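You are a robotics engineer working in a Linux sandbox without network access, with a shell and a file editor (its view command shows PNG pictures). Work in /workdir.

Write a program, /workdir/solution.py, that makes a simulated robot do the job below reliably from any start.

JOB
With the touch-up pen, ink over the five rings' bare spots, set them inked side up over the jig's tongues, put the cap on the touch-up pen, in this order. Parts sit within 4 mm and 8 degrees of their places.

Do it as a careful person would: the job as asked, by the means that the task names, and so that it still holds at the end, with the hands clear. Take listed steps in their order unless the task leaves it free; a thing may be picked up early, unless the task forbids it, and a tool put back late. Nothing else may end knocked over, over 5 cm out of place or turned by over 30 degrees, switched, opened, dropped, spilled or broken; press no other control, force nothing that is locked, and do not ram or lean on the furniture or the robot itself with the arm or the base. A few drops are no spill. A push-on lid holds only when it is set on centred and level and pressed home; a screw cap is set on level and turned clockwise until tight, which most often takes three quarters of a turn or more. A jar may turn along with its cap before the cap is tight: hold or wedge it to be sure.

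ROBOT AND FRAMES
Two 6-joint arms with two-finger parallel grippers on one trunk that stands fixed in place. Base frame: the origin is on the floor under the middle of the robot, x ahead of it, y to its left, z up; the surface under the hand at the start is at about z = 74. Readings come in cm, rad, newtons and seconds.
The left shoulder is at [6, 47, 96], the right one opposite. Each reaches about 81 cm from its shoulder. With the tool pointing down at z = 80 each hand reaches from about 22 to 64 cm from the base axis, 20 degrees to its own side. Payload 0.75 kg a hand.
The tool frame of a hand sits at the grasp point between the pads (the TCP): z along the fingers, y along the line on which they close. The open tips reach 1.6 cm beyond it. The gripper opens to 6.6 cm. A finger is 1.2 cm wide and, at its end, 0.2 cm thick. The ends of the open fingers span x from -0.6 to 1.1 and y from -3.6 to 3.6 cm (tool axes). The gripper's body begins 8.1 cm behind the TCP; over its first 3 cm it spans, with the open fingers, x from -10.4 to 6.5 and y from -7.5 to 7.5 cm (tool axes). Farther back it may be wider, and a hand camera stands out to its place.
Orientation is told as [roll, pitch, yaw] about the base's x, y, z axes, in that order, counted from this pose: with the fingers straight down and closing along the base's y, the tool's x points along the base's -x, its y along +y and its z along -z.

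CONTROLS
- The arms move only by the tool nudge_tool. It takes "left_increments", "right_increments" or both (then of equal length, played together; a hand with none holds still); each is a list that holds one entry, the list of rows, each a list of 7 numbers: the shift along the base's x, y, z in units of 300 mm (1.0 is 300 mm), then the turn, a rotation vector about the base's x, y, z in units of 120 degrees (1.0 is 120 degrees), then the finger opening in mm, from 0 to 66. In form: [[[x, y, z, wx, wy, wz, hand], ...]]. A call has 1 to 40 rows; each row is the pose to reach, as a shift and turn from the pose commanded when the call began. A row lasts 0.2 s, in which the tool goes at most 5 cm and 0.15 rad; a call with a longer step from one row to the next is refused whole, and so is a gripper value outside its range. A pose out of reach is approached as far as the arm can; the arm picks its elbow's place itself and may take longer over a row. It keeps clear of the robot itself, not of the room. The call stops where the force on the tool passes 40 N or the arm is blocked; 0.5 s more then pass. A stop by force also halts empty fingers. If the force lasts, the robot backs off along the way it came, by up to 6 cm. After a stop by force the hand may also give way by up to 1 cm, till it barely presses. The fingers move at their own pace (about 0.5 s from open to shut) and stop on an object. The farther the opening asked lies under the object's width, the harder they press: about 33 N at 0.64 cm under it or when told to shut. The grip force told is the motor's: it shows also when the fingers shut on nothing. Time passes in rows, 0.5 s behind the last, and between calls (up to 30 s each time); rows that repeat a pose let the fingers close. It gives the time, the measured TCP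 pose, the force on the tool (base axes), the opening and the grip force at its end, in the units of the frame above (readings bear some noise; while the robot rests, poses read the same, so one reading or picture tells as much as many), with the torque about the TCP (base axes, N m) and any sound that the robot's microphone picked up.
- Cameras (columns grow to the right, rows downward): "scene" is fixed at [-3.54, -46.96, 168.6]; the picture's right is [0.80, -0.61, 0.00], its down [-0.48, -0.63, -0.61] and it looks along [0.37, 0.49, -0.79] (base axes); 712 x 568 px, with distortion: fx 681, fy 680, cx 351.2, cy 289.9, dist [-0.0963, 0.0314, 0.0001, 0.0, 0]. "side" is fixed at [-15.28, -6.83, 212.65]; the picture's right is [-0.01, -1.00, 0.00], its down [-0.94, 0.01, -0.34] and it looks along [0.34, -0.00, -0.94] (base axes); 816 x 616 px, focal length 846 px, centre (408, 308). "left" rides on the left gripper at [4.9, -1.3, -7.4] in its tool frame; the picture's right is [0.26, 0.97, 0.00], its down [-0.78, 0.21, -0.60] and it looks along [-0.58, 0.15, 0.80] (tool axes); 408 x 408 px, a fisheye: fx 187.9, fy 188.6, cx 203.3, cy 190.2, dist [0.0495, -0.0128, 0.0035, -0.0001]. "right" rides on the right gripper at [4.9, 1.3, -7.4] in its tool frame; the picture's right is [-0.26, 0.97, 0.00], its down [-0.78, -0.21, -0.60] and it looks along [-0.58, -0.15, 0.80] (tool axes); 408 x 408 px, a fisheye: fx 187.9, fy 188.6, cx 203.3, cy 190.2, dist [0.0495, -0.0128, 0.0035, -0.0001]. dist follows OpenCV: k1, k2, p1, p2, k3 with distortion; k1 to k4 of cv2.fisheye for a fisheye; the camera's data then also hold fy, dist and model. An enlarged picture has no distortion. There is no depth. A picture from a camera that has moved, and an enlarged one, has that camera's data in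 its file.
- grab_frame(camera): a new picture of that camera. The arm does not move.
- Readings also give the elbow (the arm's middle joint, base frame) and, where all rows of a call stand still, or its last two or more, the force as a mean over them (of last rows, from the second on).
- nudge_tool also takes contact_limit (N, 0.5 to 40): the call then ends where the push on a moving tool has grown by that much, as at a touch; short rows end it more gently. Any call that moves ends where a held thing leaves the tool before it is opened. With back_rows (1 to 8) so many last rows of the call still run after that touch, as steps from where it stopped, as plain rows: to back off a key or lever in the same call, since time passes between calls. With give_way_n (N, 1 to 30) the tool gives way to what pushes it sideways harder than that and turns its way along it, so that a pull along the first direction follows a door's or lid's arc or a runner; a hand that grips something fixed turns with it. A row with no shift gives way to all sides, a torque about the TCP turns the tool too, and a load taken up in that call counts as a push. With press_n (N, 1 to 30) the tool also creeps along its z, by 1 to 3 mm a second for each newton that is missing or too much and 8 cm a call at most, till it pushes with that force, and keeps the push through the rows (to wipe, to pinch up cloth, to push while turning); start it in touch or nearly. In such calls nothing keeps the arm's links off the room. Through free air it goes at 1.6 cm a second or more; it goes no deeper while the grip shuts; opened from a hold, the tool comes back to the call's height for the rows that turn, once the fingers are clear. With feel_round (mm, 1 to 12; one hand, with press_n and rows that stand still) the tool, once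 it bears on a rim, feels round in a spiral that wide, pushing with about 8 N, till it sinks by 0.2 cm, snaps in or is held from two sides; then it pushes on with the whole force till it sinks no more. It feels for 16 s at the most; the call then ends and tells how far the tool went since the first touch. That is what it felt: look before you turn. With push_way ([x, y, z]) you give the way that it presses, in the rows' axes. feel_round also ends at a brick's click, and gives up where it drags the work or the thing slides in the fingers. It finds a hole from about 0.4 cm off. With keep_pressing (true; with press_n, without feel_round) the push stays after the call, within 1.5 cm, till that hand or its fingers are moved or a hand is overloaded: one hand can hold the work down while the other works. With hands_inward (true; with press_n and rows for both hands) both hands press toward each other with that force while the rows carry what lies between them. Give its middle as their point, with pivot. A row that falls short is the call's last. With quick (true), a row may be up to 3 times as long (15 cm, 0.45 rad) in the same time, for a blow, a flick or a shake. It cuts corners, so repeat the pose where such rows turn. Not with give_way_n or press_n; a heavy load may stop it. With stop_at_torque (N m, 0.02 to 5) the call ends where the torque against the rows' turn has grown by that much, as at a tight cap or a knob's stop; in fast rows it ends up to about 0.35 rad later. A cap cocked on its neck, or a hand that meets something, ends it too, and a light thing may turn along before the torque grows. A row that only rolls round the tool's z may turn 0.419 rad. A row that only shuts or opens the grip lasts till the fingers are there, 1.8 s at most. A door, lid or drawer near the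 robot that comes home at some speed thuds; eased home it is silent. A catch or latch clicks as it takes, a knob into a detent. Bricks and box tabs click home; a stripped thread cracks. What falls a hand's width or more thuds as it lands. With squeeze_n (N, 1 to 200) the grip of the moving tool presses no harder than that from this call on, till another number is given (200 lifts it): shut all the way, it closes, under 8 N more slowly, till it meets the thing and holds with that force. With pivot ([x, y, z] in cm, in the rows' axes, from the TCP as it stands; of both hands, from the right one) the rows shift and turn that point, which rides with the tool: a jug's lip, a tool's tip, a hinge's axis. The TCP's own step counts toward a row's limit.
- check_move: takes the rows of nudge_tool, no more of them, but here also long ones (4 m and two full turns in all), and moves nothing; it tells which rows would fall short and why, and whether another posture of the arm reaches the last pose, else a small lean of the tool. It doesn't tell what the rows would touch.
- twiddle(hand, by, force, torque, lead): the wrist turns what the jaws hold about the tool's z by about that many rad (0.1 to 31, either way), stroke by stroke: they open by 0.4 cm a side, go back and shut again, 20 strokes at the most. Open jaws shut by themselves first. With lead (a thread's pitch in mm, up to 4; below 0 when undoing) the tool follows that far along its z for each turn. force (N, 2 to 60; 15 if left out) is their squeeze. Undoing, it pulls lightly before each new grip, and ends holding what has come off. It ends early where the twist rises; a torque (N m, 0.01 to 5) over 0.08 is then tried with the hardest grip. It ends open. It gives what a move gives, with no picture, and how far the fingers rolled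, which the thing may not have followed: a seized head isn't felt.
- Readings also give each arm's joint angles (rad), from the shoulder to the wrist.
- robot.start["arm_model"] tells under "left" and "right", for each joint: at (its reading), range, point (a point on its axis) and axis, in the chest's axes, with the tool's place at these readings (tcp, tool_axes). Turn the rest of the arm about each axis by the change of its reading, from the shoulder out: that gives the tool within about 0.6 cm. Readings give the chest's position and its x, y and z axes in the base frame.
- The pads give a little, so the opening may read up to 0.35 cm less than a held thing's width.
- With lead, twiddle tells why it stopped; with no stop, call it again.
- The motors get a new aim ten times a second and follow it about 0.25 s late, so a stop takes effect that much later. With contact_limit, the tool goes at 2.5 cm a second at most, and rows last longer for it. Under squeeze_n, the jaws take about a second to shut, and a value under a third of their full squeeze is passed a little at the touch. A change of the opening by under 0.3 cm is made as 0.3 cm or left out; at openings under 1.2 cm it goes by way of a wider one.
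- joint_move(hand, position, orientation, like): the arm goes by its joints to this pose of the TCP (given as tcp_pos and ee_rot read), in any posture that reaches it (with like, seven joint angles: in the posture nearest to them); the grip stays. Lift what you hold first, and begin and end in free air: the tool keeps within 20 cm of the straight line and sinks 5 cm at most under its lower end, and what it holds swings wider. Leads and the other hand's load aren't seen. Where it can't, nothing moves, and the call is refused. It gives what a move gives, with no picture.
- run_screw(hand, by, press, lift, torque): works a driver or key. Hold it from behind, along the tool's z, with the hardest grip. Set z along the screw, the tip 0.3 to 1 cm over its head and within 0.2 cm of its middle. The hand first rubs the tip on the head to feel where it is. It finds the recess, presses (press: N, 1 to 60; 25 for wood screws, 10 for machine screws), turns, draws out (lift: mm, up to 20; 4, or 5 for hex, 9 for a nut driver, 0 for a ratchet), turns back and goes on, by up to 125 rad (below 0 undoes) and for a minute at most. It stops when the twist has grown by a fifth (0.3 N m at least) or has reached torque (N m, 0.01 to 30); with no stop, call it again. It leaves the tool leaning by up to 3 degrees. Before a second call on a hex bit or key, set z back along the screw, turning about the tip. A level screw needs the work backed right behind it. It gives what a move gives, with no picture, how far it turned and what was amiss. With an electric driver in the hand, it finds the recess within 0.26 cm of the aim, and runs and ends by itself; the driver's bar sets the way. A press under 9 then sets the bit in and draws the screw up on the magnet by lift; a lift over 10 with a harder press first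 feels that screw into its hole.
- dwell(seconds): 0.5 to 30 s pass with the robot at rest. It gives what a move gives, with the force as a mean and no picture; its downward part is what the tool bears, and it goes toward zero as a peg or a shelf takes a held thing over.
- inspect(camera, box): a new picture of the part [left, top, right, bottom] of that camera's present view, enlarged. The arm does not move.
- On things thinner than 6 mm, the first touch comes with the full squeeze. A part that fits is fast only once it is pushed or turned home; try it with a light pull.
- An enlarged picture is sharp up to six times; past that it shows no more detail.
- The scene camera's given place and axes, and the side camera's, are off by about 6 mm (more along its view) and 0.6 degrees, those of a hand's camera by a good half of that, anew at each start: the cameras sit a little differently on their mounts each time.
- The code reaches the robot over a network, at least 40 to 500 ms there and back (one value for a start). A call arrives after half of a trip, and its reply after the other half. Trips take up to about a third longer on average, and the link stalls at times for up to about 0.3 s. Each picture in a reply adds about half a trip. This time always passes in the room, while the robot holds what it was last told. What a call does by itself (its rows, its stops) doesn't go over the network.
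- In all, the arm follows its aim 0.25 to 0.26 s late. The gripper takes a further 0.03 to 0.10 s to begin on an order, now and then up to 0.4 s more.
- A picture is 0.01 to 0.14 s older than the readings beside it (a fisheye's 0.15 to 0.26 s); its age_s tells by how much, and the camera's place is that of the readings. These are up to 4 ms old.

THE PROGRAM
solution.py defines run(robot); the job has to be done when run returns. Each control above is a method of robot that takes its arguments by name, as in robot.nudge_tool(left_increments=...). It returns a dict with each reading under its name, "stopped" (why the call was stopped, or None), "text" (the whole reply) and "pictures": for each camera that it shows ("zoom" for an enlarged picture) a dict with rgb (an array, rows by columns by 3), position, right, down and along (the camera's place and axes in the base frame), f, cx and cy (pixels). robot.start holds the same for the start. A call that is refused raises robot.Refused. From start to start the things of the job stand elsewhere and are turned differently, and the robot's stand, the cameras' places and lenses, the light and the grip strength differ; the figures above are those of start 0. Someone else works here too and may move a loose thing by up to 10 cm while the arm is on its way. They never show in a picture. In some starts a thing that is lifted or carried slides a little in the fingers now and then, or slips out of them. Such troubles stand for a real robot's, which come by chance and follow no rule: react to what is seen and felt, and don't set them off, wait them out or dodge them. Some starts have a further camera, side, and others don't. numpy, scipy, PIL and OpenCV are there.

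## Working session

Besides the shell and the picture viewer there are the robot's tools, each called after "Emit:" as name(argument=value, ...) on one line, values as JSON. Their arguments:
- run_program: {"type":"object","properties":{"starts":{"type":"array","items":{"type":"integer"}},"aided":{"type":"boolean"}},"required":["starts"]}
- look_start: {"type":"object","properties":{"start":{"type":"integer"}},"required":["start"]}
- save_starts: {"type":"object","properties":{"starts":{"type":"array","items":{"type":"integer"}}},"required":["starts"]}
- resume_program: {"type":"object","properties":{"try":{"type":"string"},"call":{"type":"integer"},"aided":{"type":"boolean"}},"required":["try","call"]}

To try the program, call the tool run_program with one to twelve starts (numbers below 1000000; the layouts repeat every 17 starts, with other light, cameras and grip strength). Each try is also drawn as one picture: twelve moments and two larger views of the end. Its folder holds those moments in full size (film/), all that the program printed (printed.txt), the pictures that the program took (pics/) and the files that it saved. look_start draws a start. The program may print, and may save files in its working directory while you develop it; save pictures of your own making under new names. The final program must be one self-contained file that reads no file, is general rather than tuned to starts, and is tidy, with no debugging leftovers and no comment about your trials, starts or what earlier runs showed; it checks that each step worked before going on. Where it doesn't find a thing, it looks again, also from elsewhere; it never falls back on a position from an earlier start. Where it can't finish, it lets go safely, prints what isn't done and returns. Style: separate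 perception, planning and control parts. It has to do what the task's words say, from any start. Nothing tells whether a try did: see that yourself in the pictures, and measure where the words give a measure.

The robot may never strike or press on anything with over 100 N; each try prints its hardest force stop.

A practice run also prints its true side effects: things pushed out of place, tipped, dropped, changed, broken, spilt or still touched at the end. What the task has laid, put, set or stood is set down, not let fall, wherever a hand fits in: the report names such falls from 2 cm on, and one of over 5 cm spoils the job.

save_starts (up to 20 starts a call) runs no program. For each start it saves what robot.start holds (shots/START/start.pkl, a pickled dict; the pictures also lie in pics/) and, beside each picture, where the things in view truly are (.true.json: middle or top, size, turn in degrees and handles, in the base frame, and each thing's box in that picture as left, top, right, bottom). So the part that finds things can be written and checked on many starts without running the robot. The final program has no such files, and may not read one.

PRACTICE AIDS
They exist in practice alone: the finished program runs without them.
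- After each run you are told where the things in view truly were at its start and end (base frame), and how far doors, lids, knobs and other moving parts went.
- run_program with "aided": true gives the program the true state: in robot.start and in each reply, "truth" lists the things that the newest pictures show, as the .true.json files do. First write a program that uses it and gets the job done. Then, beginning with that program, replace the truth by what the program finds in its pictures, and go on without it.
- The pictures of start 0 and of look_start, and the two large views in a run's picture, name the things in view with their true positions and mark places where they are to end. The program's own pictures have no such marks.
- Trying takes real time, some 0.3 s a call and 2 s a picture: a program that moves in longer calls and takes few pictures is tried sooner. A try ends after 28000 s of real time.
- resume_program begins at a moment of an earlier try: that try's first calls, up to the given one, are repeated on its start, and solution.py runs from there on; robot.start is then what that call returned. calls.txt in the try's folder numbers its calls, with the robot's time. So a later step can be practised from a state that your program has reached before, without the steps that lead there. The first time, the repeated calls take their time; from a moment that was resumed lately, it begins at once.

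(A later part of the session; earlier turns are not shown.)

View /tmp/m.png

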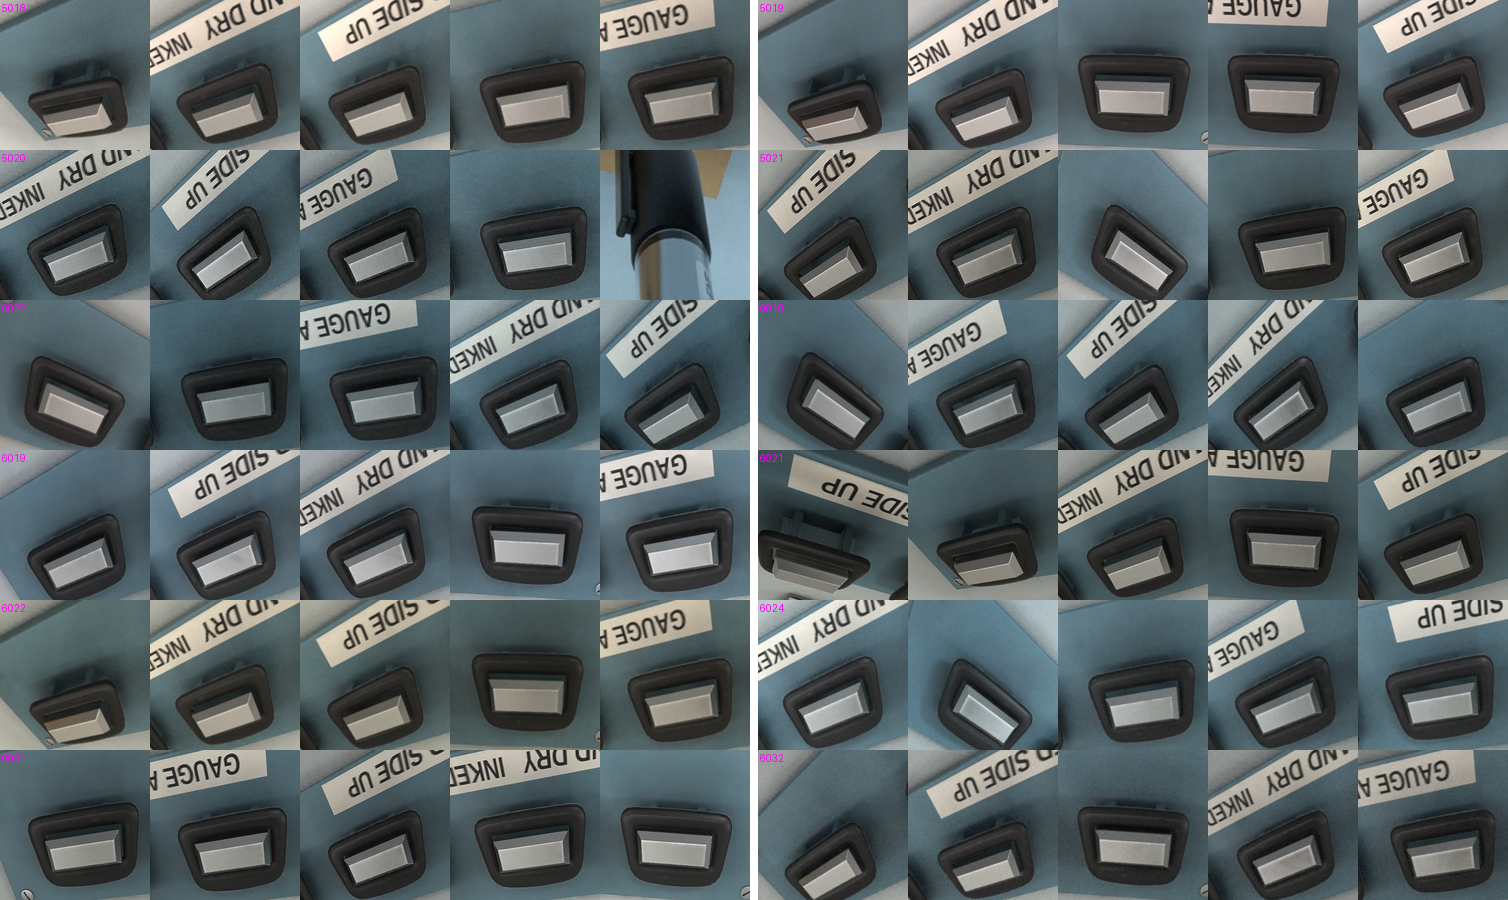

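```bash
cd /workdir && cat src/a_geometry.py && sed -n 1,420p src/b_perception.py
```

```text
"""Ink five rings, set them over the drying jig's tongues, cap the pen.

Lengths are in cm and angles in rad; poses are 4 x 4 matrices. The parts below are
geometry, perception, planning, control and the job itself.
"""
import contextlib
import copy
import itertools
from dataclasses import dataclass, field

import cv2
import numpy as np
from scipy.ndimage import gaussian_filter, gaussian_filter1d, map_coordinates
from scipy.optimize import least_squares, linear_sum_assignment
from scipy.spatial.transform import Rotation

# ======================================================================================
# Geometry
# ======================================================================================

TABLE = 74.0
UP = np.array([0.0, 0.0, 1.0])
JOINTS = [0, 1, 3, 4, 5, 6]
LEVERS = np.array([60, 60, 45, 28, 28, 26])
HANDS = ("left", "right")
WORK_AREA = np.array([(17.0, -56.0), (76.0, 62.0)])


def unit(v):
    return v / (np.linalg.norm(v, axis=-1, keepdims=True) + 1e-12)


def wrap(angle):
    return (angle + np.pi) % (2 * np.pi) - np.pi


def rot_y(a):
    c, s = np.cos(a), np.sin(a)
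    return np.array([[c, 0, s], [0, 1, 0], [-s, 0, c]])


def rot_z(a):
    c, s = np.cos(a), np.sin(a)
    return np.array([[c, -s, 0], [s, c, 0], [0, 0, 1]])


def turn(vector):
    return cv2.Rodrigues(np.array(vector, float))[0]


def turn_vector(matrix):
    return Rotation.from_matrix(matrix).as_rotvec()


def pose(position=(0, 0, 0), axes=np.eye(3)):
    out = np.eye(4)
    out[:3, :3], out[:3, 3] = axes, position
    return out


def flat_pose(x, y, yaw, z=TABLE):
    return pose((x, y, z), rot_z(yaw))


def levelled(p):
    return flat_pose(*p[:2, 3], yaw_of(p), p[2, 3])


def inverse(p):
    return pose(-p[:3, :3].T @ p[:3, 3], p[:3, :3].T)


def apply(p, points):
    return np.asarray(points, float) @ p[:3, :3].T + p[:3, 3]


def shifted(p, shift):
    return pose(p[:3, 3] + shift, p[:3, :3])


def raised(p, height):
    return shifted(p, height * UP)


def nudged(p, step):
    """The pose shifted by step[:3] and turned about its own origin by step[3:]."""
    return pose(p[:3, 3] + step[:3], turn(step[3:]) @ p[:3, :3])


def difference(a, b):
    """The step for which nudged(b, step) is a."""
    return np.r_[a[:3, 3] - b[:3, 3], turn_vector(a[:3, :3] @ b[:3, :3].T)]


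def yaw_of(p):
    return np.arctan2(p[1, 0], p[0, 0])


def distance(a, b):
    """Level distance between two poses."""
    return np.linalg.norm(a[:2, 3] - b[:2, 3])


def box_corners(low, high):
    return np.array(list(itertools.product(*zip(low, high))), float)


def in_work_area(point):
    return bool(np.all((point[:2] > WORK_AREA[0]) & (point[:2] < WORK_AREA[1])))


def tool_axes(yaw, tilt):
    """Fingers down, leaning by tilt toward the heading yaw, away from the camera."""
    return rot_z(yaw) @ rot_y(np.pi - tilt)


class Chain:
    """Kinematics of one arm, as its motors read it."""

    def __init__(self, model, chest):
        points = np.array(model["point"], float)[JOINTS] + chest
        mirror = np.sign(model["axis"][0][2])
        self.signs = np.array([mirror, 1, 1, mirror, 1, mirror])
        at = self.angles(model["at"])
        upper = points[2] - points[1]
        self.limits = np.sort(np.array(model["range"])[JOINTS] * self.signs[:, None])
        self.shoulder = points[1]
        self.upper = np.linalg.norm(upper)
        self.fore = np.linalg.norm(points[4] - points[2])
        self.hand = np.linalg.norm(np.array(model["tcp"]) + chest - points[4])
        self.bend = np.arctan2((rot_z(-at[0]) @ upper)[0], upper[2]) - at[1]

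    def angles(self, readings):
        return np.array(readings, float)[JOINTS] * self.signs

    def links(self, q):
        """Elbow, wrist and tool pose."""
        waist = rot_z(q[0])
        fore = waist @ rot_y(q[1] + q[2])
        axes = fore @ rot_z(q[3]) @ rot_y(q[4]) @ rot_z(q[5])
        elbow = self.shoulder + self.upper * (waist @ rot_y(q[1] + self.bend))[:, 2]
        wrist = elbow + self.fore * fore[:, 2]
        return elbow, wrist, pose(wrist + self.hand * axes[:, 2], axes)

    def forward(self, q):
        return self.links(q)[2]

    def solve(self, tool):
        """Joint angles with the elbow up and the wrist bent down, or None."""
        reach = tool[:3, 3] - self.hand * tool[:3, 2] - self.shoulder
        span = np.linalg.norm(reach)
        cosine = (span**2 - self.upper**2 - self.fore**2) / (2 * self.upper * self.fore)
        if abs(cosine) >= 1:
            return None
        fold = np.arccos(cosine)
        waist = np.arctan2(reach[1], reach[0])
        lead = np.arctan2(self.fore * np.sin(fold), self.upper + self.fore * cosine)
        upper = np.arccos(reach[2] / span) - lead
        m = (rot_z(waist) @ rot_y(upper + fold)).T @ tool[:3, :3]
        return np.array([waist, upper - self.bend, fold + self.bend,
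                         np.arctan2(m[1, 2], m[0, 2]), np.arccos(np.clip(m[2, 2], -1, 1)),
                         np.arctan2(m[2, 1], -m[2, 0])])


class Calibration:
    """Where the tool and its camera truly are at given joint readings.

    The unknowns are the joints' zero errors, the shoulder's place, the camera's mount and the
    place of the jig. They are fitted to sightings of the jig, which is screwed down.
    """

    SPREAD = np.r_[0.025, 0.01, 0.01, [0.06] * 3, [1.2] * 3, [0.4] * 3, [0.006] * 3, 20, 20, 1]
    NOISE = np.diag(np.r_[0.05, 0.05, 0.06, 0.003, 0.003, 0.002] ** 2)

    def __init__(self, chain, mount):
        self.chain, self.given_mount = chain, mount
        self.reset(None)

    def reset(self, jig):
        """Start afresh; a given jig stays where it is and so ties this arm to the other."""
        self.sightings, self.tips = [], None
        self.first_jig = jig
        self.spread = self.SPREAD * np.r_[[1] * 15, [1 if jig is None else 1e-4] * 3]
        self.adopt(np.zeros(18))

    def adopt(self, values):
        self.values = values
        self.mount = nudged(self.given_mount, values[9:15])

    @property
    def jig(self):
        return nudged(self.first_jig, np.r_[self.values[15:17], 0, 0, 0, self.values[17]])

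    def tool(self, q):
        return shifted(self.chain.forward(q + self.values[:6]), self.values[6:9])

    def camera(self, q):
        return self.tool(q) @ self.mount

    def solve(self, tool):
        q = self.chain.solve(shifted(tool, -self.values[6:9]))
        return None if q is None else q - self.values[:6]

    def learn_jig(self, q, seen, covariance):
        """Add a sighting of the jig, made with the present values."""
        if self.first_jig is None:
            self.first_jig = flat_pose(*seen[:2, 3], yaw_of(seen))
        weight = np.linalg.inv(np.linalg.cholesky(covariance + self.NOISE))
        self.sightings.append((q, inverse(self.camera(q)) @ seen, weight))
        self.refit()

    def learn_tips(self, point, seen):
        """Add where a point of the tool frame was seen, in that frame, with the present values."""
        self.tips = point, apply(inverse(self.mount), seen)
        self.refit()

    def refit(self):
        def residuals(values):
            self.adopt(values)
            parts = [w @ difference(self.camera(q) @ local, self.jig) for q, local, w in self.sightings]
            if self.tips:
                parts.append((apply(self.mount, self.tips[1]) - self.tips[0]) / 0.01)
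            return np.concatenate(parts + [values / self.spread])

        self.adopt(least_squares(residuals, self.values, x_scale=self.spread, loss="soft_l1",
                                 f_scale=2.0, max_nfev=20, ftol=1e-4).x)
from a_geometry import *  # DEV


# ======================================================================================
# Perception
# ======================================================================================

def given_camera(picture):
    """The camera's pose as the robot reads it."""
    axes = np.array([picture[name] for name in ("right", "down", "along")], float).T
    return pose(picture["position"], Rotation.from_matrix(axes).as_matrix())


def finger_corners(opening, side, margin=0.0):
    """Corners of a hull round one finger, in the tool frame."""
    slices = ((1.6 + margin, -0.3, 0.8, 0.2), (-3.3, -1.1, 3.0, 2.4), (-6.5, -1.3, 3.2, 2.6))
    return np.array([(x, side * (opening / 2 + y), z) for z, low, high, thick in slices
                     for x in (low - margin, high + margin) for y in (-margin, thick + margin)])


class View:
    """A hand camera's picture, whole or enlarged, and the pose it was taken from."""

    def __init__(self, picture, q, tool, mount, opening):
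        self.rgb = picture["rgb"].astype(np.float32)
        self.grey = self.rgb.mean(2)
        self.focal = np.array([picture["f"], picture.get("fy", picture["f"])])
        self.centre = np.array([picture["cx"], picture["cy"]])
        self.fisheye = np.array(picture["dist"]) if picture.get("model") == "fisheye" else None
        self.q, self.tool, self.mount, self.opening = q, tool, mount, opening
        self.camera = tool @ mount
        self.clear = self.inside_lens()
        for side in (-1, 1):
            tip, middle, root = apply(tool, finger_corners(opening, side, 0.12)).reshape(3, 4, 3)
            slices = np.r_[np.linspace(tip, middle, 5), [root]]
            for pair in zip(slices, slices[1:]):
                self.clear[self.cover(np.concatenate(pair))] = 0

    @property
    def eye(self):
        return self.camera[:3, 3]

    def seen_from(self, tool, mount=None):
        """The same picture with another idea of where it was taken."""
        view = copy.copy(self)
        view.tool, view.mount = tool, self.mount if mount is None else mount
        view.camera = tool @ view.mount
        return view

    def without(self, *hulls):
        """The same picture with the hulls of some sets of points left out."""
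        view = copy.copy(self)
        for corners in hulls:
            view.clear = view.clear * ~self.cover(corners)
        return view

    def project(self, points):
        local = (np.asarray(points, float) - self.eye) @ self.camera[:3, :3]
        if self.fisheye is None:
            return local[..., :2] / np.maximum(local[..., 2:], 0.1) * self.focal + self.centre
        off = np.linalg.norm(local[..., :2], axis=-1)
        angle = np.minimum(np.arctan2(off, local[..., 2]), 1.7)
        radius = angle * np.polyval(np.r_[self.fisheye[::-1], 1], angle**2)
        return local[..., :2] * (radius / (off + 1e-9))[..., None] * self.focal + self.centre

    def rays(self, pixels):
        xy = (np.asarray(pixels, float) - self.centre) / self.focal
        depth = np.ones(xy.shape[:-1] + (1,))
        if self.fisheye is not None:
            angle = radius = np.linalg.norm(xy, axis=-1, keepdims=True) + 1e-9
            for _ in range(6):
                angle = radius / np.polyval(np.r_[self.fisheye[::-1], 1], angle**2)
            xy, depth = xy * np.sin(angle) / radius, np.cos(angle)
        return unit(np.concatenate([xy, depth], -1)) @ self.camera[:3, :3].T

    def on_level(self, pixels, height):
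        rays = self.rays(pixels)
        return self.eye + rays * (height - self.eye[2]) / np.minimum(rays[..., 2:], -1e-3)

    def cover(self, corners):
        """Which pixels the hull of some points covers."""
        mix = np.linspace(0, 1, 5)[:, None, None, None]
        pixels = self.project(mix * corners[:, None] + (1 - mix) * corners).reshape(-1, 2)
        hull = cv2.convexHull(np.clip(pixels, -4000, 4000).astype(np.int32))
        return cv2.fillConvexPoly(np.zeros(self.grey.shape, np.uint8), hull, 1) > 0

    def inside_lens(self):
        """1 where the picture shows neither the lens's rim nor the gripper's body."""
        mask = np.pad(np.ones(np.array(self.grey.shape) - 6, np.uint8), 3)
        if self.fisheye is not None:
            v, u = np.indices(mask.shape)
            across, down = (u - self.centre[0]) / self.focal[0], (v - self.centre[1]) / self.focal[1]
            mask[(np.hypot(across, down) > 1.08) | (down > 0.7)] = 0
        return mask

    def sample(self, image, pixels, order=1):
        return map_coordinates(image, [pixels[..., 1] - 0.5, pixels[..., 0] - 0.5],
                               order=order, mode="nearest")

    def shows(self, points):
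        return self.sample(self.clear, self.project(points), 0) > 0

    def warp(self, image, points):
        """The image at a grid of points in the room."""
        pixels = np.clip(self.project(points) - 0.5, -9999, 9999).astype(np.float32)
        return cv2.remap(image, pixels[..., 0], pixels[..., 1], cv2.INTER_LINEAR)


@dataclass
class Edges:
    """Points on a thing's visible edges, the edges' directions and their brighter sides."""
    points: np.ndarray
    along: np.ndarray
    bright: np.ndarray

    @staticmethod
    def line(a, b, count, bright, trim=0.15):
        a, b = np.array(a, float), np.array(b, float)
        along = unit(b - a)
        points = np.linspace(a + trim * along, b - trim * along, count)
        return Edges(points, np.tile(along, (count, 1)), np.tile(np.array(bright, float), (count, 1)))

    @staticmethod
    def join(parts):
        return Edges(*(np.concatenate([getattr(p, name) for p in parts])
                       for name in ("points", "along", "bright")))

    def where(self, keep):
        return Edges(self.points[keep], self.along[keep], self.bright[keep])


@dataclass
class Fit:
    """A fitted pose, the share and number of its edges found in place, and how well they fit."""
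    pose: np.ndarray
    score: float = 0.0
    count: int = 0
    misfit: float = np.inf
    covariance: np.ndarray = None


def behind_box(points, eye, low, high):
    """Which points a box hides from the eye."""
    sight = eye - points + 1e-9
    a, b = (np.array(low) - points) / sight, (np.array(high) - points) / sight
    enter, leave = np.minimum(a, b).max(1), np.maximum(a, b).min(1)
    return (enter < leave) & (leave > 0.004) & (enter < 1)


def find_edges(view, image, edges, place, width):
    """Search across each edge in view for the step in brightness that belongs to it."""
    edges = edges.where(view.shows(apply(place, edges.points)))
    pixels = view.project(apply(place, edges.points))
    along = unit(view.project(apply(place, edges.points + 0.02 * edges.along)) - pixels)
    normal = np.stack([-along[:, 1], along[:, 0]], 1)
    toward = view.project(apply(place, edges.points + 0.02 * edges.bright)) - pixels
    sign = np.sign((toward * normal).sum(1))[:, None]
    steps = np.arange(-width - 2, width + 2.01, 0.5)
    line = pixels[:, None] + steps[:, None] * normal[:, None]
    profile = sum(view.sample(image, line + k * along[:, None]) for k in (-1.5, 0, 1.5)) / 3
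    slope = 2 * gaussian_filter1d(profile, 1.6, axis=1, order=1, mode="nearest")
    slope = np.where(sign == 0, np.abs(slope), slope * sign) * view.sample(view.clear, line, 0)
    best = 3 + (slope * np.exp(-0.35 * (steps / width) ** 2))[:, 3:-3].argmax(1)
    index = np.arange(len(best))
    for _ in range(2):
        around = np.stack([slope[index, best + k] for k in (-1, 0, 1)], 1)
        best = np.clip(best + around.argmax(1) - 1, 1, len(steps) - 2)
    a, b, c = (slope[index, best + k] for k in (-1, 0, 1))
    offset = steps[best] + 0.5 * np.clip(0.5 * (a - c) / np.minimum(a - 2 * b + c, -1e-6), -1, 1)
    return edges.points, pixels + offset[:, None] * normal, normal, b


def red(view):
    return view.rgb[..., 0]


def blue(view):
    return view.rgb[..., 2]


def search_widths(view, place, slack, grain=0.0):
    """Narrowing search widths in pixels for a thing that may be slack from its place, down to grain."""
    scale = view.focal[0] / np.linalg.norm(view.eye - place[:3, 3])
    finest = max(2, grain * scale)
    coarse = [width for width in (32, 20, 12, 7, 4) if 1.3 * finest < width < 1.3 * slack * scale]
    return coarse + [1.25 * finest, finest]


def align(views, outline, place, spread, widths, channel=lambda view: view.grey, weakest=2.5):
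    """Move a thing's pose till its outline lies on the edges in the views.

    outline(eye, width) gives the edges as seen from a point of the thing's frame; spread
    says how far the pose may be off, per axis of nudged(); widths are search widths in pixels.
    """
    guess, spread = place, np.maximum(spread, 1e-6)
    for width in widths:
        found, expected = [], 0
        for view in views:
            edges = outline(apply(inverse(place), view.eye), width)
            points, pixels, normal, strength = find_edges(view, channel(view), edges, place, width)
            keep = strength > weakest
            found.append((view, points[keep], pixels[keep], normal[keep]))
            expected += len(points)
        if sum(len(f[1]) for f in found) < 12:
            return Fit(guess)

        def misses(p):
            return np.concatenate([((view.project(apply(p, points)) - pixels) * normal).sum(1)
                                   for view, points, pixels, normal in found])

        scale = max(0.5, 0.2 * width)
        for _ in range(6):
            miss = misses(place)
            slopes = np.stack([misses(nudged(place, 1e-4 * e)) - miss for e in np.eye(6)], 1) / 1e-4
            weighted = slopes.T / (scale**2 + miss**2) / 4
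            information = weighted @ slopes + np.diag(spread**-2.0)
            pull = weighted @ miss + difference(place, guess) / spread**2
            place = nudged(place, -np.linalg.solve(information, pull))
    miss = np.minimum(np.abs(misses(place)), width)
    good = int((miss < 0.5 * width).sum())
    misfit = (miss.sum() + width * (expected - len(miss))) / expected
    return Fit(place, good / expected, good, misfit, np.linalg.inv(information))


def search(view, image, shape, height, yaws, step, share=0.97):
    """Level poses at which a flat dark shape matches the picture, with their match, best first.

    shape(x, y) tells which points are dark and which are to be compared at all.
    """
    reach = 1.4 * (view.eye[2] - height)
    low = np.maximum(view.eye[:2] - reach, WORK_AREA[0])
    high = np.minimum(view.eye[:2] + reach, WORK_AREA[1])
    if (high - low).min() < 8:
        return []
    x, y = np.meshgrid(np.arange(low[0], high[0], step), np.arange(low[1], high[1], step))
    grid = np.stack([x, y, np.full_like(x, height)], -1)
    valid = view.warp(view.clear.astype(np.float32), grid) > 0.99
    if valid.sum() < 200:
        return []
    blur = 0.4 * step * view.focal[0] / (view.eye[2] - height)
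    flat = view.warp(cv2.GaussianBlur(image, (0, 0), blur), grid)
    dark = (1 - flat / np.percentile(flat[valid], 75)) * valid
    u, v = np.meshgrid(*[np.arange(-96, 97) * step] * 2)
    matches = []
    for yaw in yaws:
        inside, compared = shape(np.cos(yaw) * u + np.sin(yaw) * v, np.cos(yaw) * v - np.sin(yaw) * u)
        box = np.ix_(compared.any(1), compared.any(0))

        def total(picture, mask):
            return cv2.filter2D(picture.astype(np.float32), -1, mask[box].astype(np.float32),
                                borderType=cv2.BORDER_CONSTANT)

        count, ones = np.maximum(total(valid, compared), 1), total(valid, inside)
        mean = total(dark, compared) / count
        variance = np.maximum(total(dark**2, compared) - count * mean**2, 0) + count * 0.06**2
        scale = np.sqrt(np.maximum(ones - ones**2 / count, 1) * variance)
        matches.append((total(dark, inside) - ones * mean) / scale * (count > share * compared.sum()))
    best, which = np.max(matches, 0), np.argmax(matches, 0)
    peaks = (best >= cv2.dilate(best, np.ones((21, 21)))) & (best > 0.45)
    found = [(m, flat_pose(*p[:2], yaws[k])) for m, p, k in zip(best[peaks], grid[peaks], which[peaks])]
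    return sorted(found, key=lambda entry: -entry[0])


class Jig:
    """The drying jig. Its frame lies on the table: y along the plate, the label toward -x."""

    HALF = np.array([3.787, 20.525])
    HEIGHT, BEVEL = 0.695, 0.26
    LABEL = (-3.571, -2.249, 9.508)
    TONGUES = np.array([(0.145, 7.6 * k, 0.0) for k in (2, 1, 0, -1, -2)])
    TOP = np.array([0.511, 1.556, 3.016])
    SHOULDER = np.array([0.754, 1.801, 2.646])
    POSTS = np.array([1.4, 1.8, 1.78])
    REST = POSTS[2]
    # Corners of what stands over a seated ring, from its underside.
    TONGUE = np.r_[box_corners(SHOULDER * (-1, -1, 0) + 2.2 * UP, SHOULDER),
                   box_corners(TOP * (-1, -1, 1), TOP)] - REST * UP

    @classmethod
    def outline(cls, eye, width):
        parts = []
        near, far, half = cls.LABEL
        for side in (-1, 1):
            for axis, count in ((0, 50), (1, 12)):
                angle = np.arctan2(cls.HALF[axis] - eye[axis] * side, eye[2])
                middle = cls.BEVEL if angle < 0 else cls.HEIGHT - cls.BEVEL
                ends = np.full((2, 3), middle + cls.BEVEL * np.sin(angle))
                ends[:, axis] = side * (cls.HALF[axis] - cls.BEVEL * (1 - np.cos(angle)))
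                ends[:, 1 - axis] = -cls.HALF[1 - axis], cls.HALF[1 - axis]
                parts.append(Edges.line(*ends, count, side * np.eye(3)[axis], 0.4))
            y, x = side * half, far if side > 0 else near
            parts.append(Edges.line((near, y, cls.HEIGHT), (far, y, cls.HEIGHT), 5, (0, -side, 0)))
            parts.append(Edges.line((x, -half, cls.HEIGHT), (x, half, cls.HEIGHT), 24, (-side, 0, 0)))
            for foot in cls.TONGUES if width < 5 else ():
                a, b = foot + cls.TOP * (side, side, 1), foot + cls.TOP * (side, -side, 1)
                parts.append(Edges.line(a, b, 7, (-side, 0, 0)))
                parts.append(Edges.line(a, foot + cls.TOP * (-side, side, 1), 4, (0, -side, 0)))
        edges = Edges.join(parts)
        hidden = np.zeros(len(edges.points), bool)
        for foot in cls.TONGUES:
            for size in (cls.TOP - 0.03, cls.SHOULDER - 0.08):
                hidden |= behind_box(edges.points, eye, foot - size * (1, 1, 0), foot + size)
        return edges.where(~hidden)

    @classmethod
    def shape(cls, x, y):
        near, far, half = cls.LABEL
        label = (x > near) & (x < far) & (np.abs(y) < half)
        plate, surround = ((np.abs(x) < cls.HALF[0] + rim) & (np.abs(y) < cls.HALF[1] + rim) for rim in (0, 2))
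        return plate & ~label, surround

    @classmethod
    def fit(cls, view, place, spread, widths):
        return align([view], cls.outline, place, spread, widths, red)

    @classmethod
    def detect(cls, view, guesses=()):
        """The best fit from the guesses and the likely places, for a camera that may be degrees off."""
        yaws = np.radians(np.arange(-30, 31, 3))
        found = search(view, red(view), cls.shape, TABLE + cls.HEIGHT, yaws, 0.4, 0.8)
        fits = [cls.fit(view, place @ pose((0, slide, 0)), np.r_[[3] * 3, [0.1] * 3], (16, 10, 6, 4, 2.5, 2))
                for place in [*guesses, *(place for _, place in found[:2])] for slide in (0, -3.5, 3.5)]
        return max([Fit(None)] + [fit for fit in fits if fit.count > 100], key=lambda fit: fit.score)


class Fingers:
    """The open fingertips, in the tool frame."""

    BACK, FRONT, REACH = -0.23, 0.75, 1.6
    TIPS = np.array([(BACK + FRONT) / 2, 0, REACH])
    PADS = TIPS - 0.7 * UP

    @classmethod
    def locate(cls, view):
        """The tool's pose as the picture shows it."""
        def outline(eye, width):
            parts = []
            for side in (-1, 1):
                y = side * view.opening / 2
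                back, front = np.array([cls.BACK, y, cls.REACH]), np.array([cls.FRONT, y, cls.REACH])
                outer = front + (0, side * 0.2, 0)
                parts += [Edges.line(back, front, 10, UP, 0.12),
                          Edges.line(back, back + (-0.19, 0, -1.0), 8, (-1, 0, 0)),
                          Edges.line(outer, outer + (0.18, side * 0.47, -1.0), 8, (1, 0, 0))]
            return Edges.join(parts)

        view = copy.copy(view)
        view.clear = view.inside_lens()
        return align([view], outline, view.tool, np.r_[[0.5] * 3, [0.004] * 3], (30, 16, 8, 4, 2, 2))


def rounded_rim(points, outward, rounding, eye, height):
    """Silhouette of an upright wall whose upper and lower edges are rounded so far across and up."""
    sight = eye - points - (0, 0, height / 2)
    across, up = rounding
    angle = np.arctan2(-up * (sight * outward).sum(1), across * sight[:, 2])[:, None]
    middle = np.where(angle < 0, up, height - up)
    return points - outward * across * (1 - np.cos(angle)) + UP * (middle + up * np.sin(angle))


class Ring:
    """A ring. Its frame lies under the middle of its hole, x toward the bowed bar."""

    THICK, OUTER_ROUND, INNER_ROUND = 0.505, (0.25, 0.22), (0.5, 0.16)
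    HOLE = np.array([0.822, 1.89])
    HALF_OUTLINE = np.array([
        (-1.602, 0), (-1.594, 0.801), (-1.577, 1.602), (-1.549, 2.208), (-1.428, 2.498),
        (-1.206, 2.657), (-0.9, 2.697), (-0.2, 2.635), (0.502, 2.573), (1.063, 2.502),
        (1.441, 2.328), (1.717, 1.98), (1.844, 1.408), (1.905, 0.701), (1.931, 0)])
    OUTLINE = np.r_[HALF_OUTLINE, HALF_OUTLINE[-2::-1] * (1, -1)]
    SPOTS = np.array([(1.35, -0.5), (-0.1, 2.25), (-1.2, -0.9), (0.1, -2.25), (-1.2, 0.7)])
    CORNERS = box_corners((-1.6, -2.7, 0), (1.9, 2.7, THICK))

    @classmethod
    def outline(cls, eye, width):
        hole = cls.HOLE * np.array([(-1, -1), (1, -1), (1, 1), (-1, 1), (-1, -1)])
        parts = []
        for corners, rounding, trim in ((cls.OUTLINE, cls.OUTER_ROUND, 0.1), (hole, cls.INNER_ROUND, 0.3)):
            corners = np.c_[corners, np.zeros(len(corners))]
            edges = Edges.join([Edges.line(a, b, int(np.linalg.norm(b - a) / 0.25) + 1,
                                           np.cross(UP, unit(b - a)), trim)
                                for a, b in zip(corners, corners[1:])])
            edges.points = rounded_rim(edges.points, edges.bright, rounding, eye, cls.THICK)
            parts.append(edges)
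        return Edges.join(parts)

    @classmethod
    def shape(cls, x, y):
        outer, surround = ((np.abs(x) / (1.8 + rim))**4 + (np.abs(y) / (2.75 + rim))**4 < 1 for rim in (0, 0.8))
        return outer & ((np.abs(x) > 0.75) | (np.abs(y) > 1.8)), surround

    @classmethod
    def fit(cls, view, place, slack=0.5, tilt=0.01):
        """Fit a ring about slack from the given pose, and tilted from it by about tilt."""
        spread = np.r_[slack, slack, 0.2, tilt, tilt, slack / 4]
        return align([view], cls.outline, place, spread, search_widths(view, place, slack, 0.1), blue)

    @classmethod
    def track(cls, view, place, slack, tilt=0.01):
        """The best of the fits with narrow and wide searches."""
        return max((cls.fit(view, place, s, tilt) for s in (slack / 2, slack, 2 * slack)), key=lambda fit: fit.score)

    @classmethod
    def track_held(cls, view, grip):
        """The best fit of a ring that may have slid and swung in the fingers; a change has to fit clearly better."""
        kept = best = cls.fit(view, view.tool @ grip, 0.1, 0.02)
        for degrees in (0, -8, 8, -16, 16, -24, 24, -34, 34, -45, 45):
            if best.score > 0.93:
                break
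            swung = view.tool @ nudged(grip, np.r_[0, 0, 0, 0, np.radians(degrees), 0])
            fit = cls.fit(view, cls.fit(view, swung, 0.6, 0.05).pose, 0.2, 0.05)
            best = fit if fit.score > max(best.score, kept.score + 0.08) else best
        return best

    @classmethod
    def round_tongue(cls, view, seat):
        """The best fit of a ring round a tongue: on its seat, or hanging aslant or level above it."""
        def outline(eye, width):
            edges = cls.outline(eye, width)
            return edges.where((np.abs(edges.points[:, :2]) > cls.HOLE + 0.35).any(1))
```

```bash
cd /workdir && sed -n 420,760p src/b_perception.py
```

```text
            return edges.where((np.abs(edges.points[:, :2]) > cls.HOLE + 0.35).any(1))

        view = view.without(apply(seat, Jig.TONGUE))
        fits = []
        for rise, *slant in ((0, 0, 0), (0.8, 0, 0), (0.45, 0.24, 0), (0.45, -0.24, 0), (0.4, 0, 0.3), (0.4, 0, -0.3)):
            guess = seat @ nudged(np.eye(4), np.r_[0, 0, rise, slant, 0])
            fits.append(align([view], outline, guess, (0.15, 0.15, 0.25, 0.08, 0.08, 0.04),
                              search_widths(view, guess, 0.3, 0.1), blue))
        return min(fits, key=lambda fit: fit.misfit)

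    @classmethod
    def detect(cls, view, height=TABLE):
        """Fits of all rings in the picture, each turned the way that suits its bowed bar."""
        fits = []
        yaws = np.radians(np.arange(0, 180, 12))
        for _, place in search(view, view.grey, cls.shape, height + cls.THICK / 2, yaws, 0.2)[:8]:
            ways = [raised(place, height - TABLE) @ pose(axes=rot_z(a)) @ pose((-0.15, 0, 0)) for a in (0, np.pi)]
            fits.append(min((cls.fit(view, way, 0.35) for way in ways), key=lambda fit: fit.misfit))
        return [fit for fit in fits if fit.score > 0.7]

    @classmethod
    def highest(cls, place):
        """The height of a ring's highest corner."""
        return apply(place, cls.CORNERS)[:, 2].max()

    @staticmethod
    def shade(view):
        """The picture with all that is clearly brighter than a ring made alike."""
        return np.minimum(blue(view), 0.55 * np.percentile(blue(view)[view.clear > 0], 85))

    @classmethod
    def dark_patches(cls, view):
        """Places of the dark patches that could be a ring, however it lies."""
        found = search(view, cls.shade(view), cls.shape, TABLE + 1.2, np.radians(np.arange(0, 180, 15)), 0.2, 0.7)
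        return [place for _, place in found[:8]]

    @classmethod
    def detect_perched(cls, view, patch):
        """The best fit of a ring that lies aslant on something, where a dark patch shows."""
        shade = cv2.GaussianBlur(cls.shade(view), (0, 0), 0.12 * view.focal[0] / (view.eye[2] - TABLE))
        loop = cls.OUTLINE[1:] - (0.15, 0)
        bars, around = (np.c_[loop * scale, np.zeros(len(loop))] for scale in ((0.72, 0.83), (1.3, 1.2)))
        around = np.r_[around, np.linspace((0, -1.2, 0), (0, 1.2, 0), 9)]
        shifts = np.array(list(itertools.product(np.arange(-1.2, 1.3, 0.3), np.arange(-1.2, 1.3, 0.3), [0])))
        pixel, found = view.project(patch[:3, 3] + 1.2 * UP), []
        for yaw, *slant in itertools.product(np.radians(np.arange(0, 180, 15)), *[np.arange(-0.9, 1, 0.3)] * 2):
            axes = Rotation.from_rotvec(np.r_[slant, 0]).as_matrix() @ rot_z(yaw)
            guess = pose(view.on_level(pixel, TABLE + 0.7 - (bars @ axes[2]).min()), axes)
            dark, bright = (view.sample(shade, view.project(apply(guess, points) + shifts[:, None])).mean(1)
                            for points in (bars, around))
            found.append(((bright - dark).max(), shifted(guess, shifts[(bright - dark).argmax()])))
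        guesses = [guess @ pose(axes=rot_z(flip)) @ pose((-0.15, 0, -cls.THICK / 2))
                   for _, guess in sorted(found, key=lambda entry: -entry[0])[:10] for flip in (0, np.pi)]
        fits = [cls.fit_perched(view, cls.fit_perched(view, guess).pose) for guess in guesses]
        return min(fits, key=lambda fit: fit.misfit)

    @classmethod
    def fit_perched(cls, view, place):
        spread = (0.5, 0.5, 0.8, 0.2, 0.2, 0.2)
        return align([view], cls.outline, place, spread, search_widths(view, place, 0.4, 0.1), blue)

    @classmethod
    def bare_metal(cls, view, place, brightness=0.4):
        """Points of the ring's top that show as a bright island, in its frame, and the area each stands for.

        The table beside the ring and the sheen along its bars are long, and so are left out.
        """
        step = 0.025
        x, y = np.meshgrid(np.arange(-2.6, 2.9, step), np.arange(-3.6, 3.6, step))
        local = np.stack([x, y, np.full_like(x, cls.THICK)], -1)
        body = cv2.fillPoly(np.zeros(x.shape, np.uint8), [np.int32((cls.OUTLINE - local[0, 0, :2]) / step + 0.5)], 1)
        around = cv2.distanceTransform(1 - body, cv2.DIST_L2, 3) * step > 0.6
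        body[(np.abs(x) < cls.HOLE[0]) & (np.abs(y) < cls.HOLE[1])] = 0
        top = cv2.distanceTransform(body, cv2.DIST_L2, 5) * step > 0.14
        grid = apply(place, local)
        grey, seen = view.warp(view.grey, grid), view.warp(view.clear, grid) > 0
        if not (top & seen).any() or not (around & seen).any():
            return local[:0, 0], step**2
        lines = (np.ones((1, 33)), np.ones((33, 1)), np.eye(23), np.eye(23)[::-1])
        island = grey - np.max([cv2.morphologyEx(grey, cv2.MORPH_OPEN, line.astype(np.uint8)) for line in lines], 0)
        contrast = np.median(grey[around & seen]) - np.median(grey[top & seen])
        return local[top & seen & (island > brightness * contrast)], step**2

    @classmethod
    def spot(cls, view, place):
        """The middle of the bare spot in the ring's frame, or None."""
        points, area = cls.bare_metal(view, place)
        if not len(points):
            return None
        near = np.linalg.norm(points[::5, None] - points, axis=2) < 0.35
        patch = points[near[near.sum(1).argmax()]]
        return patch.mean(0) if len(patch) * area > 0.03 else None

    @classmethod
    def still_bare(cls, view, place, spot):
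        """What is left of a known spot, which lies along its bar: its points and its area."""
        points, area = cls.bare_metal(view, place, 0.3)
        half = (0.34, 0.2) if abs(spot[1]) > cls.HOLE[1] else (0.2, 0.34)
        points = points[np.linalg.norm((points - spot)[:, :2] / half, axis=1) < 1]
        return points, len(points) * area

    @classmethod
    def spot_trace(cls, view, place, spot):
        """How well a ring's top matches a lighter ellipse at its spot, up to 1.

        Dry ink is only a shade lighter than the coating, so all that runs along the bar is filtered out.
        """
        def detail(image):
            image = gaussian_filter(image.astype(np.float32), 1.2)
            return image - gaussian_filter1d(image, 8, axis=1)

        step = 0.02
        along, across = np.meshgrid(np.arange(-45, 46) * step, np.arange(-12, 13) * step)
        x, y = (along, across) if abs(spot[1]) > cls.HOLE[1] else (across, along)
        top = view.warp(cv2.GaussianBlur(view.grey, (0, 0), 0.6), apply(place, spot + np.stack([x, y, 0 * x], -1)))
        ellipse = np.hypot(along / 0.2, across / 0.095) < 1
        return cv2.matchTemplate(detail(top)[:, 20:-20], detail(ellipse)[3:-3, 23:-23], cv2.TM_CCOEFF_NORMED).max()


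def woodiness(view):
    """How much redder than blue each pixel is, whatever its brightness."""
    return 200 * (red(view) - blue(view)) / (red(view) + blue(view) + 30)


class Holder:
    """The wooden pen holder. Its frame lies under its middle, x toward the high end."""

    HALF = np.array([5.5, 2.985])
    STEP, HIGH, LOW = 0.51, 6.63, 2.2
    HOLE, SOCKET = np.array([3.0, 0, 0.6]), np.array([-3.0, 0, 0.5])
    CAP_LENGTH = 4.1
    CORNERS = box_corners((*-HALF, 0), (*HALF, HIGH))
    BLOCKS = np.array([[(-HALF[0], -HALF[1], 0), (*HALF, LOW)], [(STEP, -HALF[1], 0), (*HALF, HIGH)]])

    @classmethod
    def outline(cls, eye, width):
        length, half = cls.HALF
        side_view = np.array([(-length, 0, 0), (length, 0, 0), (length, 0, cls.HIGH),
                              (cls.STEP, 0, cls.HIGH), (cls.STEP, 0, cls.LOW), (-length, 0, cls.LOW)])
        across = np.array([0, 1.0, 0])
        normals = np.cross(across, unit(np.roll(side_view, -1, 0) - side_view))
        parts = []
        for k, (a, b) in enumerate(zip(side_view, np.roll(side_view, -1, 0))):
            lines = [(a - half * across, a + half * across, normals[k - 1])]
            lines += [(a + s * half * across, b + s * half * across, s * across) for s in (-1, 1)]
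            for start, end, other in lines:
                if (normals[k] @ (eye - start)) * (other @ (eye - start)) < 0:
                    parts.append(Edges.line(start, end, 16, -normals[k] - other, 0.3))
        edges = Edges.join(parts)
        on_wood = [behind_box(edges.points, toward, low + 0.03, high - 0.03)
                   for low, high in cls.BLOCKS for toward in (eye, 2 * edges.points - eye)]
        return edges.where(~np.any(on_wood, axis=0))

    @classmethod
    def fit(cls, view, place, slack=0.5):
        spread = np.r_[slack, slack, 0.2, 0.005, 0.005, slack / 6]
        return align([view], cls.outline, place, spread, search_widths(view, place, slack), woodiness, 1.5)

    @classmethod
    def detect(cls, view):
        """The best fit among the wood-coloured patches in the picture."""
        tone = cv2.GaussianBlur(woodiness(view), (0, 0), 1.2)
        wood = (tone > np.median(tone[view.clear > 0]) + 25) & (view.clear > 0)
        count, labels, stats, middles = cv2.connectedComponentsWithStats(wood.astype(np.uint8))
        fits = [Fit(None)]
        for k in range(1, count):
            middle = view.on_level(middles[k], TABLE + 2.8)
            ray, across, down = view.rays(middles[k] + np.array([(0, 0), (1, 0), (0, 1)]))
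            area = stats[k, cv2.CC_STAT_AREA] * abs(np.cross(across, down) @ ray) * np.sum((middle - view.eye)**2)
            if not (25 < area < 170 and in_work_area(middle)):
                continue
            patch, guesses = labels == k, []
            for yaw in np.radians(np.arange(0, 360, 15)):
                place = flat_pose(*middle[:2], yaw) @ pose((-1, 0, 0))
                cover = np.any([view.cover(apply(place, box_corners(*b))) for b in cls.BLOCKS], 0) & (view.clear > 0)
                guesses.append(((cover & patch).sum() / (cover | patch).sum(), place))
            guesses.sort(key=lambda guess: -guess[0])
            for overlap, place in guesses[:3]:
                for way in (place, place @ pose((2, 0, 0), rot_z(np.pi))) if overlap > 0.5 else ():
                    fits.append(cls.fit(view, way, 1.3))
        return min(fits, key=lambda fit: fit.misfit if fit.count > 70 else np.inf)

    @classmethod
    def holds(cls, view, place, foot):
        """Whether the pen's black rear shows where it does when the nib's end is at this foot."""
        line = apply(place, foot + np.linspace(11, 13.5, 12)[:, None] * UP)
        top = apply(place, [(x, y, cls.HIGH) for x in (1.2, 3, 4.8) for y in (-2.2, 2.2)])
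        rear, wood = (np.median(view.sample(red(view), view.project(points))) for points in (line, top))
        return rear < 0.55 * wood


class Pen:
    """The touch-up pen. Its frame lies at the nib's end, z toward the rear."""

    LENGTH, RADIUS = 14.1, 0.6
    END, BALL = np.zeros(3), 0.138
    NIB, WIDEST = BALL * UP, 3.2 * UP
    # How much nearer to the camera the front is than its outline tells.
    NEARER = 0.0
    # Height and radius along the front's side; height, radius and brighter side of each change of colour.
    FRONT = np.array([(0.2, 0.166), (0.747, 0.241), (1.0, 0.315), (1.5, 0.421), (2.0, 0.465), (2.6, 0.453)])
    SEAMS = ((0.747, 0.241, 1), (3.316, RADIUS, -1), (3.534, RADIUS, 1))
    BLACK = (-np.inf, 0.747)
    # From, to and half width of the black stretches by which a lying pen is told.
    MARKS = ((0.05, 0.7, 0.06), (3.3, 3.55, 0.3), (9.65, 14.0, 0.35))
    CORNERS = np.array([(r * np.cos(a), r * np.sin(a), z) for a in np.arange(8) * np.pi / 4
                        for r, z in ((0.2, -0.02), (0.26, 0.6), (0.52, 1.6), (0.7, 3.2), (0.75, 9.0))])
    HULL = box_corners((-1, -1, -0.9), (1, 1, 9))

    @classmethod
    def outline(cls, eye, width):
        facing, off = unit(eye * (1, 1, 0)), np.linalg.norm(eye[:2])
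        across = np.cross(UP, facing)

        def outward(angles):
            return np.cos(angles)[:, None] * facing + np.sin(angles)[:, None] * across

        middle = cls.END + cls.BALL * UP
        sight = unit(eye - middle)
        angles = np.linspace(-1.3, 1.3, 14)[:, None]
        out = np.cos(angles) * np.cross(sight, across) * np.sign(np.cross(across, sight)[2]) + np.sin(angles) * across
        parts = [Edges(middle + cls.BALL * out, np.cross(sight, out), out * (middle[2] > cls.BLACK[0]))]
        for z, radius, bright in cls.SEAMS:
            out = outward(np.linspace(-1.1, 1.1, int(27 * radius) + 1))
            parts.append(Edges(radius * out + z * UP, np.cross(UP, out), np.tile(bright * UP, (len(out), 1))))
        for profile in (cls.FRONT, [(3.75, cls.RADIUS), (5.75, cls.RADIUS)]):
            for (z0, r0), (z1, r1) in zip(profile, profile[1:]):
                cosine = (r0 + (r1 - r0) / (z1 - z0) * (eye[2] - z0)) / off
                for out in outward(np.arccos(cosine) * np.array([-1, 1])) if abs(cosine) < 0.9 else ():
                    parts.append(Edges.line(r0 * out + z0 * UP, r1 * out + z1 * UP, int((z1 - z0) / 0.2) + 2,
                                            out * (z1 <= cls.BLACK[1]), 0.08))
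        return Edges.join(parts)

    @classmethod
    def in_fingers(cls, lean, slide, aside=0.0):
        """The pen's pose in the tool frame when it leans so far from the fingers' direction."""
        axes = rot_y(lean + np.pi)
        return pose(axes @ (aside, 0, -slide), axes)

    @staticmethod
    def swung(grip, angle):
        return pose(Fingers.PADS, rot_y(angle)) @ pose(-Fingers.PADS) @ grip

    @staticmethod
    def lean(grip):
        return np.arctan2(-grip[0, 2], -grip[2, 2])

    @classmethod
    def fit(cls, view, grip, slack, depth=None):
        """Fit the held pen in the tool frame, about slack from the given pose, or depth along the fingers."""
        view = view.seen_from(np.eye(4))
        spread = np.r_[slack, slack / 2, depth or slack, 0.015, slack / 8, 1e-4]
        return align([view], cls.outline, grip, spread, search_widths(view, grip, slack), weakest=1.5)

    @classmethod
    def track(cls, view, grip):
        """The best fit of a pen that may have slid and swung a little in the fingers.

        A picture tells the pen's distance poorly, so a pen that seems not to have moved keeps it.
        """
        best = cls.fit(view, grip, 0.1, 0.01)
        for swing, slide in itertools.product((0, -0.025, 0.025, -0.05, 0.05), (0, -0.28, 0.28, -0.56)):
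            if best.score > 0.8:
                break
            fit = cls.fit(view, cls.swung(grip, swing) @ pose((0, 0, slide)), 0.1, 0.05)
            best = fit if fit.score > best.score + 0.02 else best
        return best

    @staticmethod
    def wears_cap(view, grip):
        """Whether the front shows black, as the cap is, and not white like the barrel."""
        view = view.seen_from(np.eye(4))
        front, barrel = (np.median(view.sample(view.grey, view.project(apply(grip, points)))) for points in (
            [(-0.4, y, z) for y in (-0.15, 0.15) for z in (1.4, 1.8, 2.2)],
            [(-0.55, y, z) for y in (-0.25, 0, 0.25) for z in (4.2, 4.6, 5.0)]))
        return front < 0.6 * barrel

    @classmethod
    def detect_held(cls, view, grip):
        """Search the plane between the fingers, far round a grip, for the edges of the pen's black parts."""
        local = view.seen_from(np.eye(4))
        grey = np.log(cv2.GaussianBlur(view.grey, (0, 0), view.focal[0] / 600) + 10)
        shifts = np.array([(x, 0, z) for x in np.arange(-0.6, 0.7, 0.2) for z in np.arange(-4, 3.4, 0.12)])
        found = []
        for angle in np.radians(np.arange(-30, 31, 0.75)):
            swung = cls.swung(grip, angle)
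            edges = cls.outline(apply(inverse(swung), local.eye), 2)
            edges = edges.where(edges.bright.any(1))
            bright, dark = (local.project(apply(swung, edges.points + side * edges.bright + shifts[:, None]))
                            for side in (0.1, -0.1))
            contrast = np.clip(local.sample(grey, bright) - local.sample(grey, dark), -0.3, 0.4)
            match = (contrast * local.sample(local.clear, dark, 0)).mean(1)
            found.append((match.max(), swung @ pose(shifts[match.argmax()])))
        fits = [cls.fit(view, guess, 0.2) for _, guess in sorted(found, key=lambda entry: -entry[0])[:10]]
        return cls.fit(view, max(fits, key=lambda fit: fit.score).pose, 0.1)

    @classmethod
    def lying(cls, x, y, yaw, slope=0.0):
        """The pose of a pen on the table, with its nib at x, y and its rear toward yaw."""
        return pose((x, y, TABLE + cls.RADIUS), rot_z(yaw) @ rot_y(np.pi / 2 - slope))

    @classmethod
    def detect_lying(cls, view):
        """Search the table for the black rear, then round it for the black band and nib; best fit first."""
        def shape(x, y):
            return (np.abs(x) < 2.2) & (np.abs(y) < 0.7), (np.abs(x) < 3.2) & (np.abs(y) < 1.8)

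        def brightness(guess, points):
            return view.sample(grey, view.project(apply(guess, points + shifts[:, None]))).mean(1)

        grey = np.log(view.grey + 10)
        middle = np.mean(cls.MARKS[-1][:2])
        shifts = np.array([(0, y, z) for y in np.arange(-0.4, 0.41, 0.1) for z in np.arange(-0.8, 0.81, 0.08)])
        marks = [(np.array([(0, y, z) for y in (-half, half) for z in np.linspace(low + 0.06, high - 0.06, 4)]),
                  np.array([(0, y, z) for y in (-half, half) for z in (low - 0.2, high + 0.2)]))
                 for low, high, half in cls.MARKS]
        fits = []
        for _, place in search(view, view.grey, shape, TABLE + cls.RADIUS, np.radians(np.arange(0, 180, 15)), 0.2)[:12]:
            best = Fit(None)
            for degrees in np.r_[-16:16:0.5, 164:196:0.5]:
                guess = cls.lying(*place[:2, 3], yaw_of(place) + np.radians(degrees)) @ pose(-middle * UP)
                if view.shows(apply(guess, [(0, 0, -0.5), (0, 0, 3.4), (0, 0, cls.LENGTH)])).all():
                    contrasts = [brightness(guess, beside) - brightness(guess, mark) for mark, beside in marks]
                    match = np.prod(np.maximum(contrasts, 0), axis=0) ** (1 / len(marks))
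                    if match.max() > best.score:
                        best = Fit(guess @ pose(shifts[match.argmax()]), match.max())
            fits.append(best)
        return sorted((fit for fit in fits if fit.score > 0.25), key=lambda fit: -fit.score)


class CappedPen(Pen):
    """The pen with its black cap pressed home."""

    END, BALL = -1.0 * UP, 0.58
    WIDEST, NEARER = np.zeros(3), -0.3
    FRONT = np.array([(0.2, 0.65), (3.0, 0.65)])
    SEAMS = ((3.26, Pen.RADIUS, 1), (3.534, Pen.RADIUS, 1))
    BLACK = (0, 3.26)
    CORNERS = Pen.HULL
```

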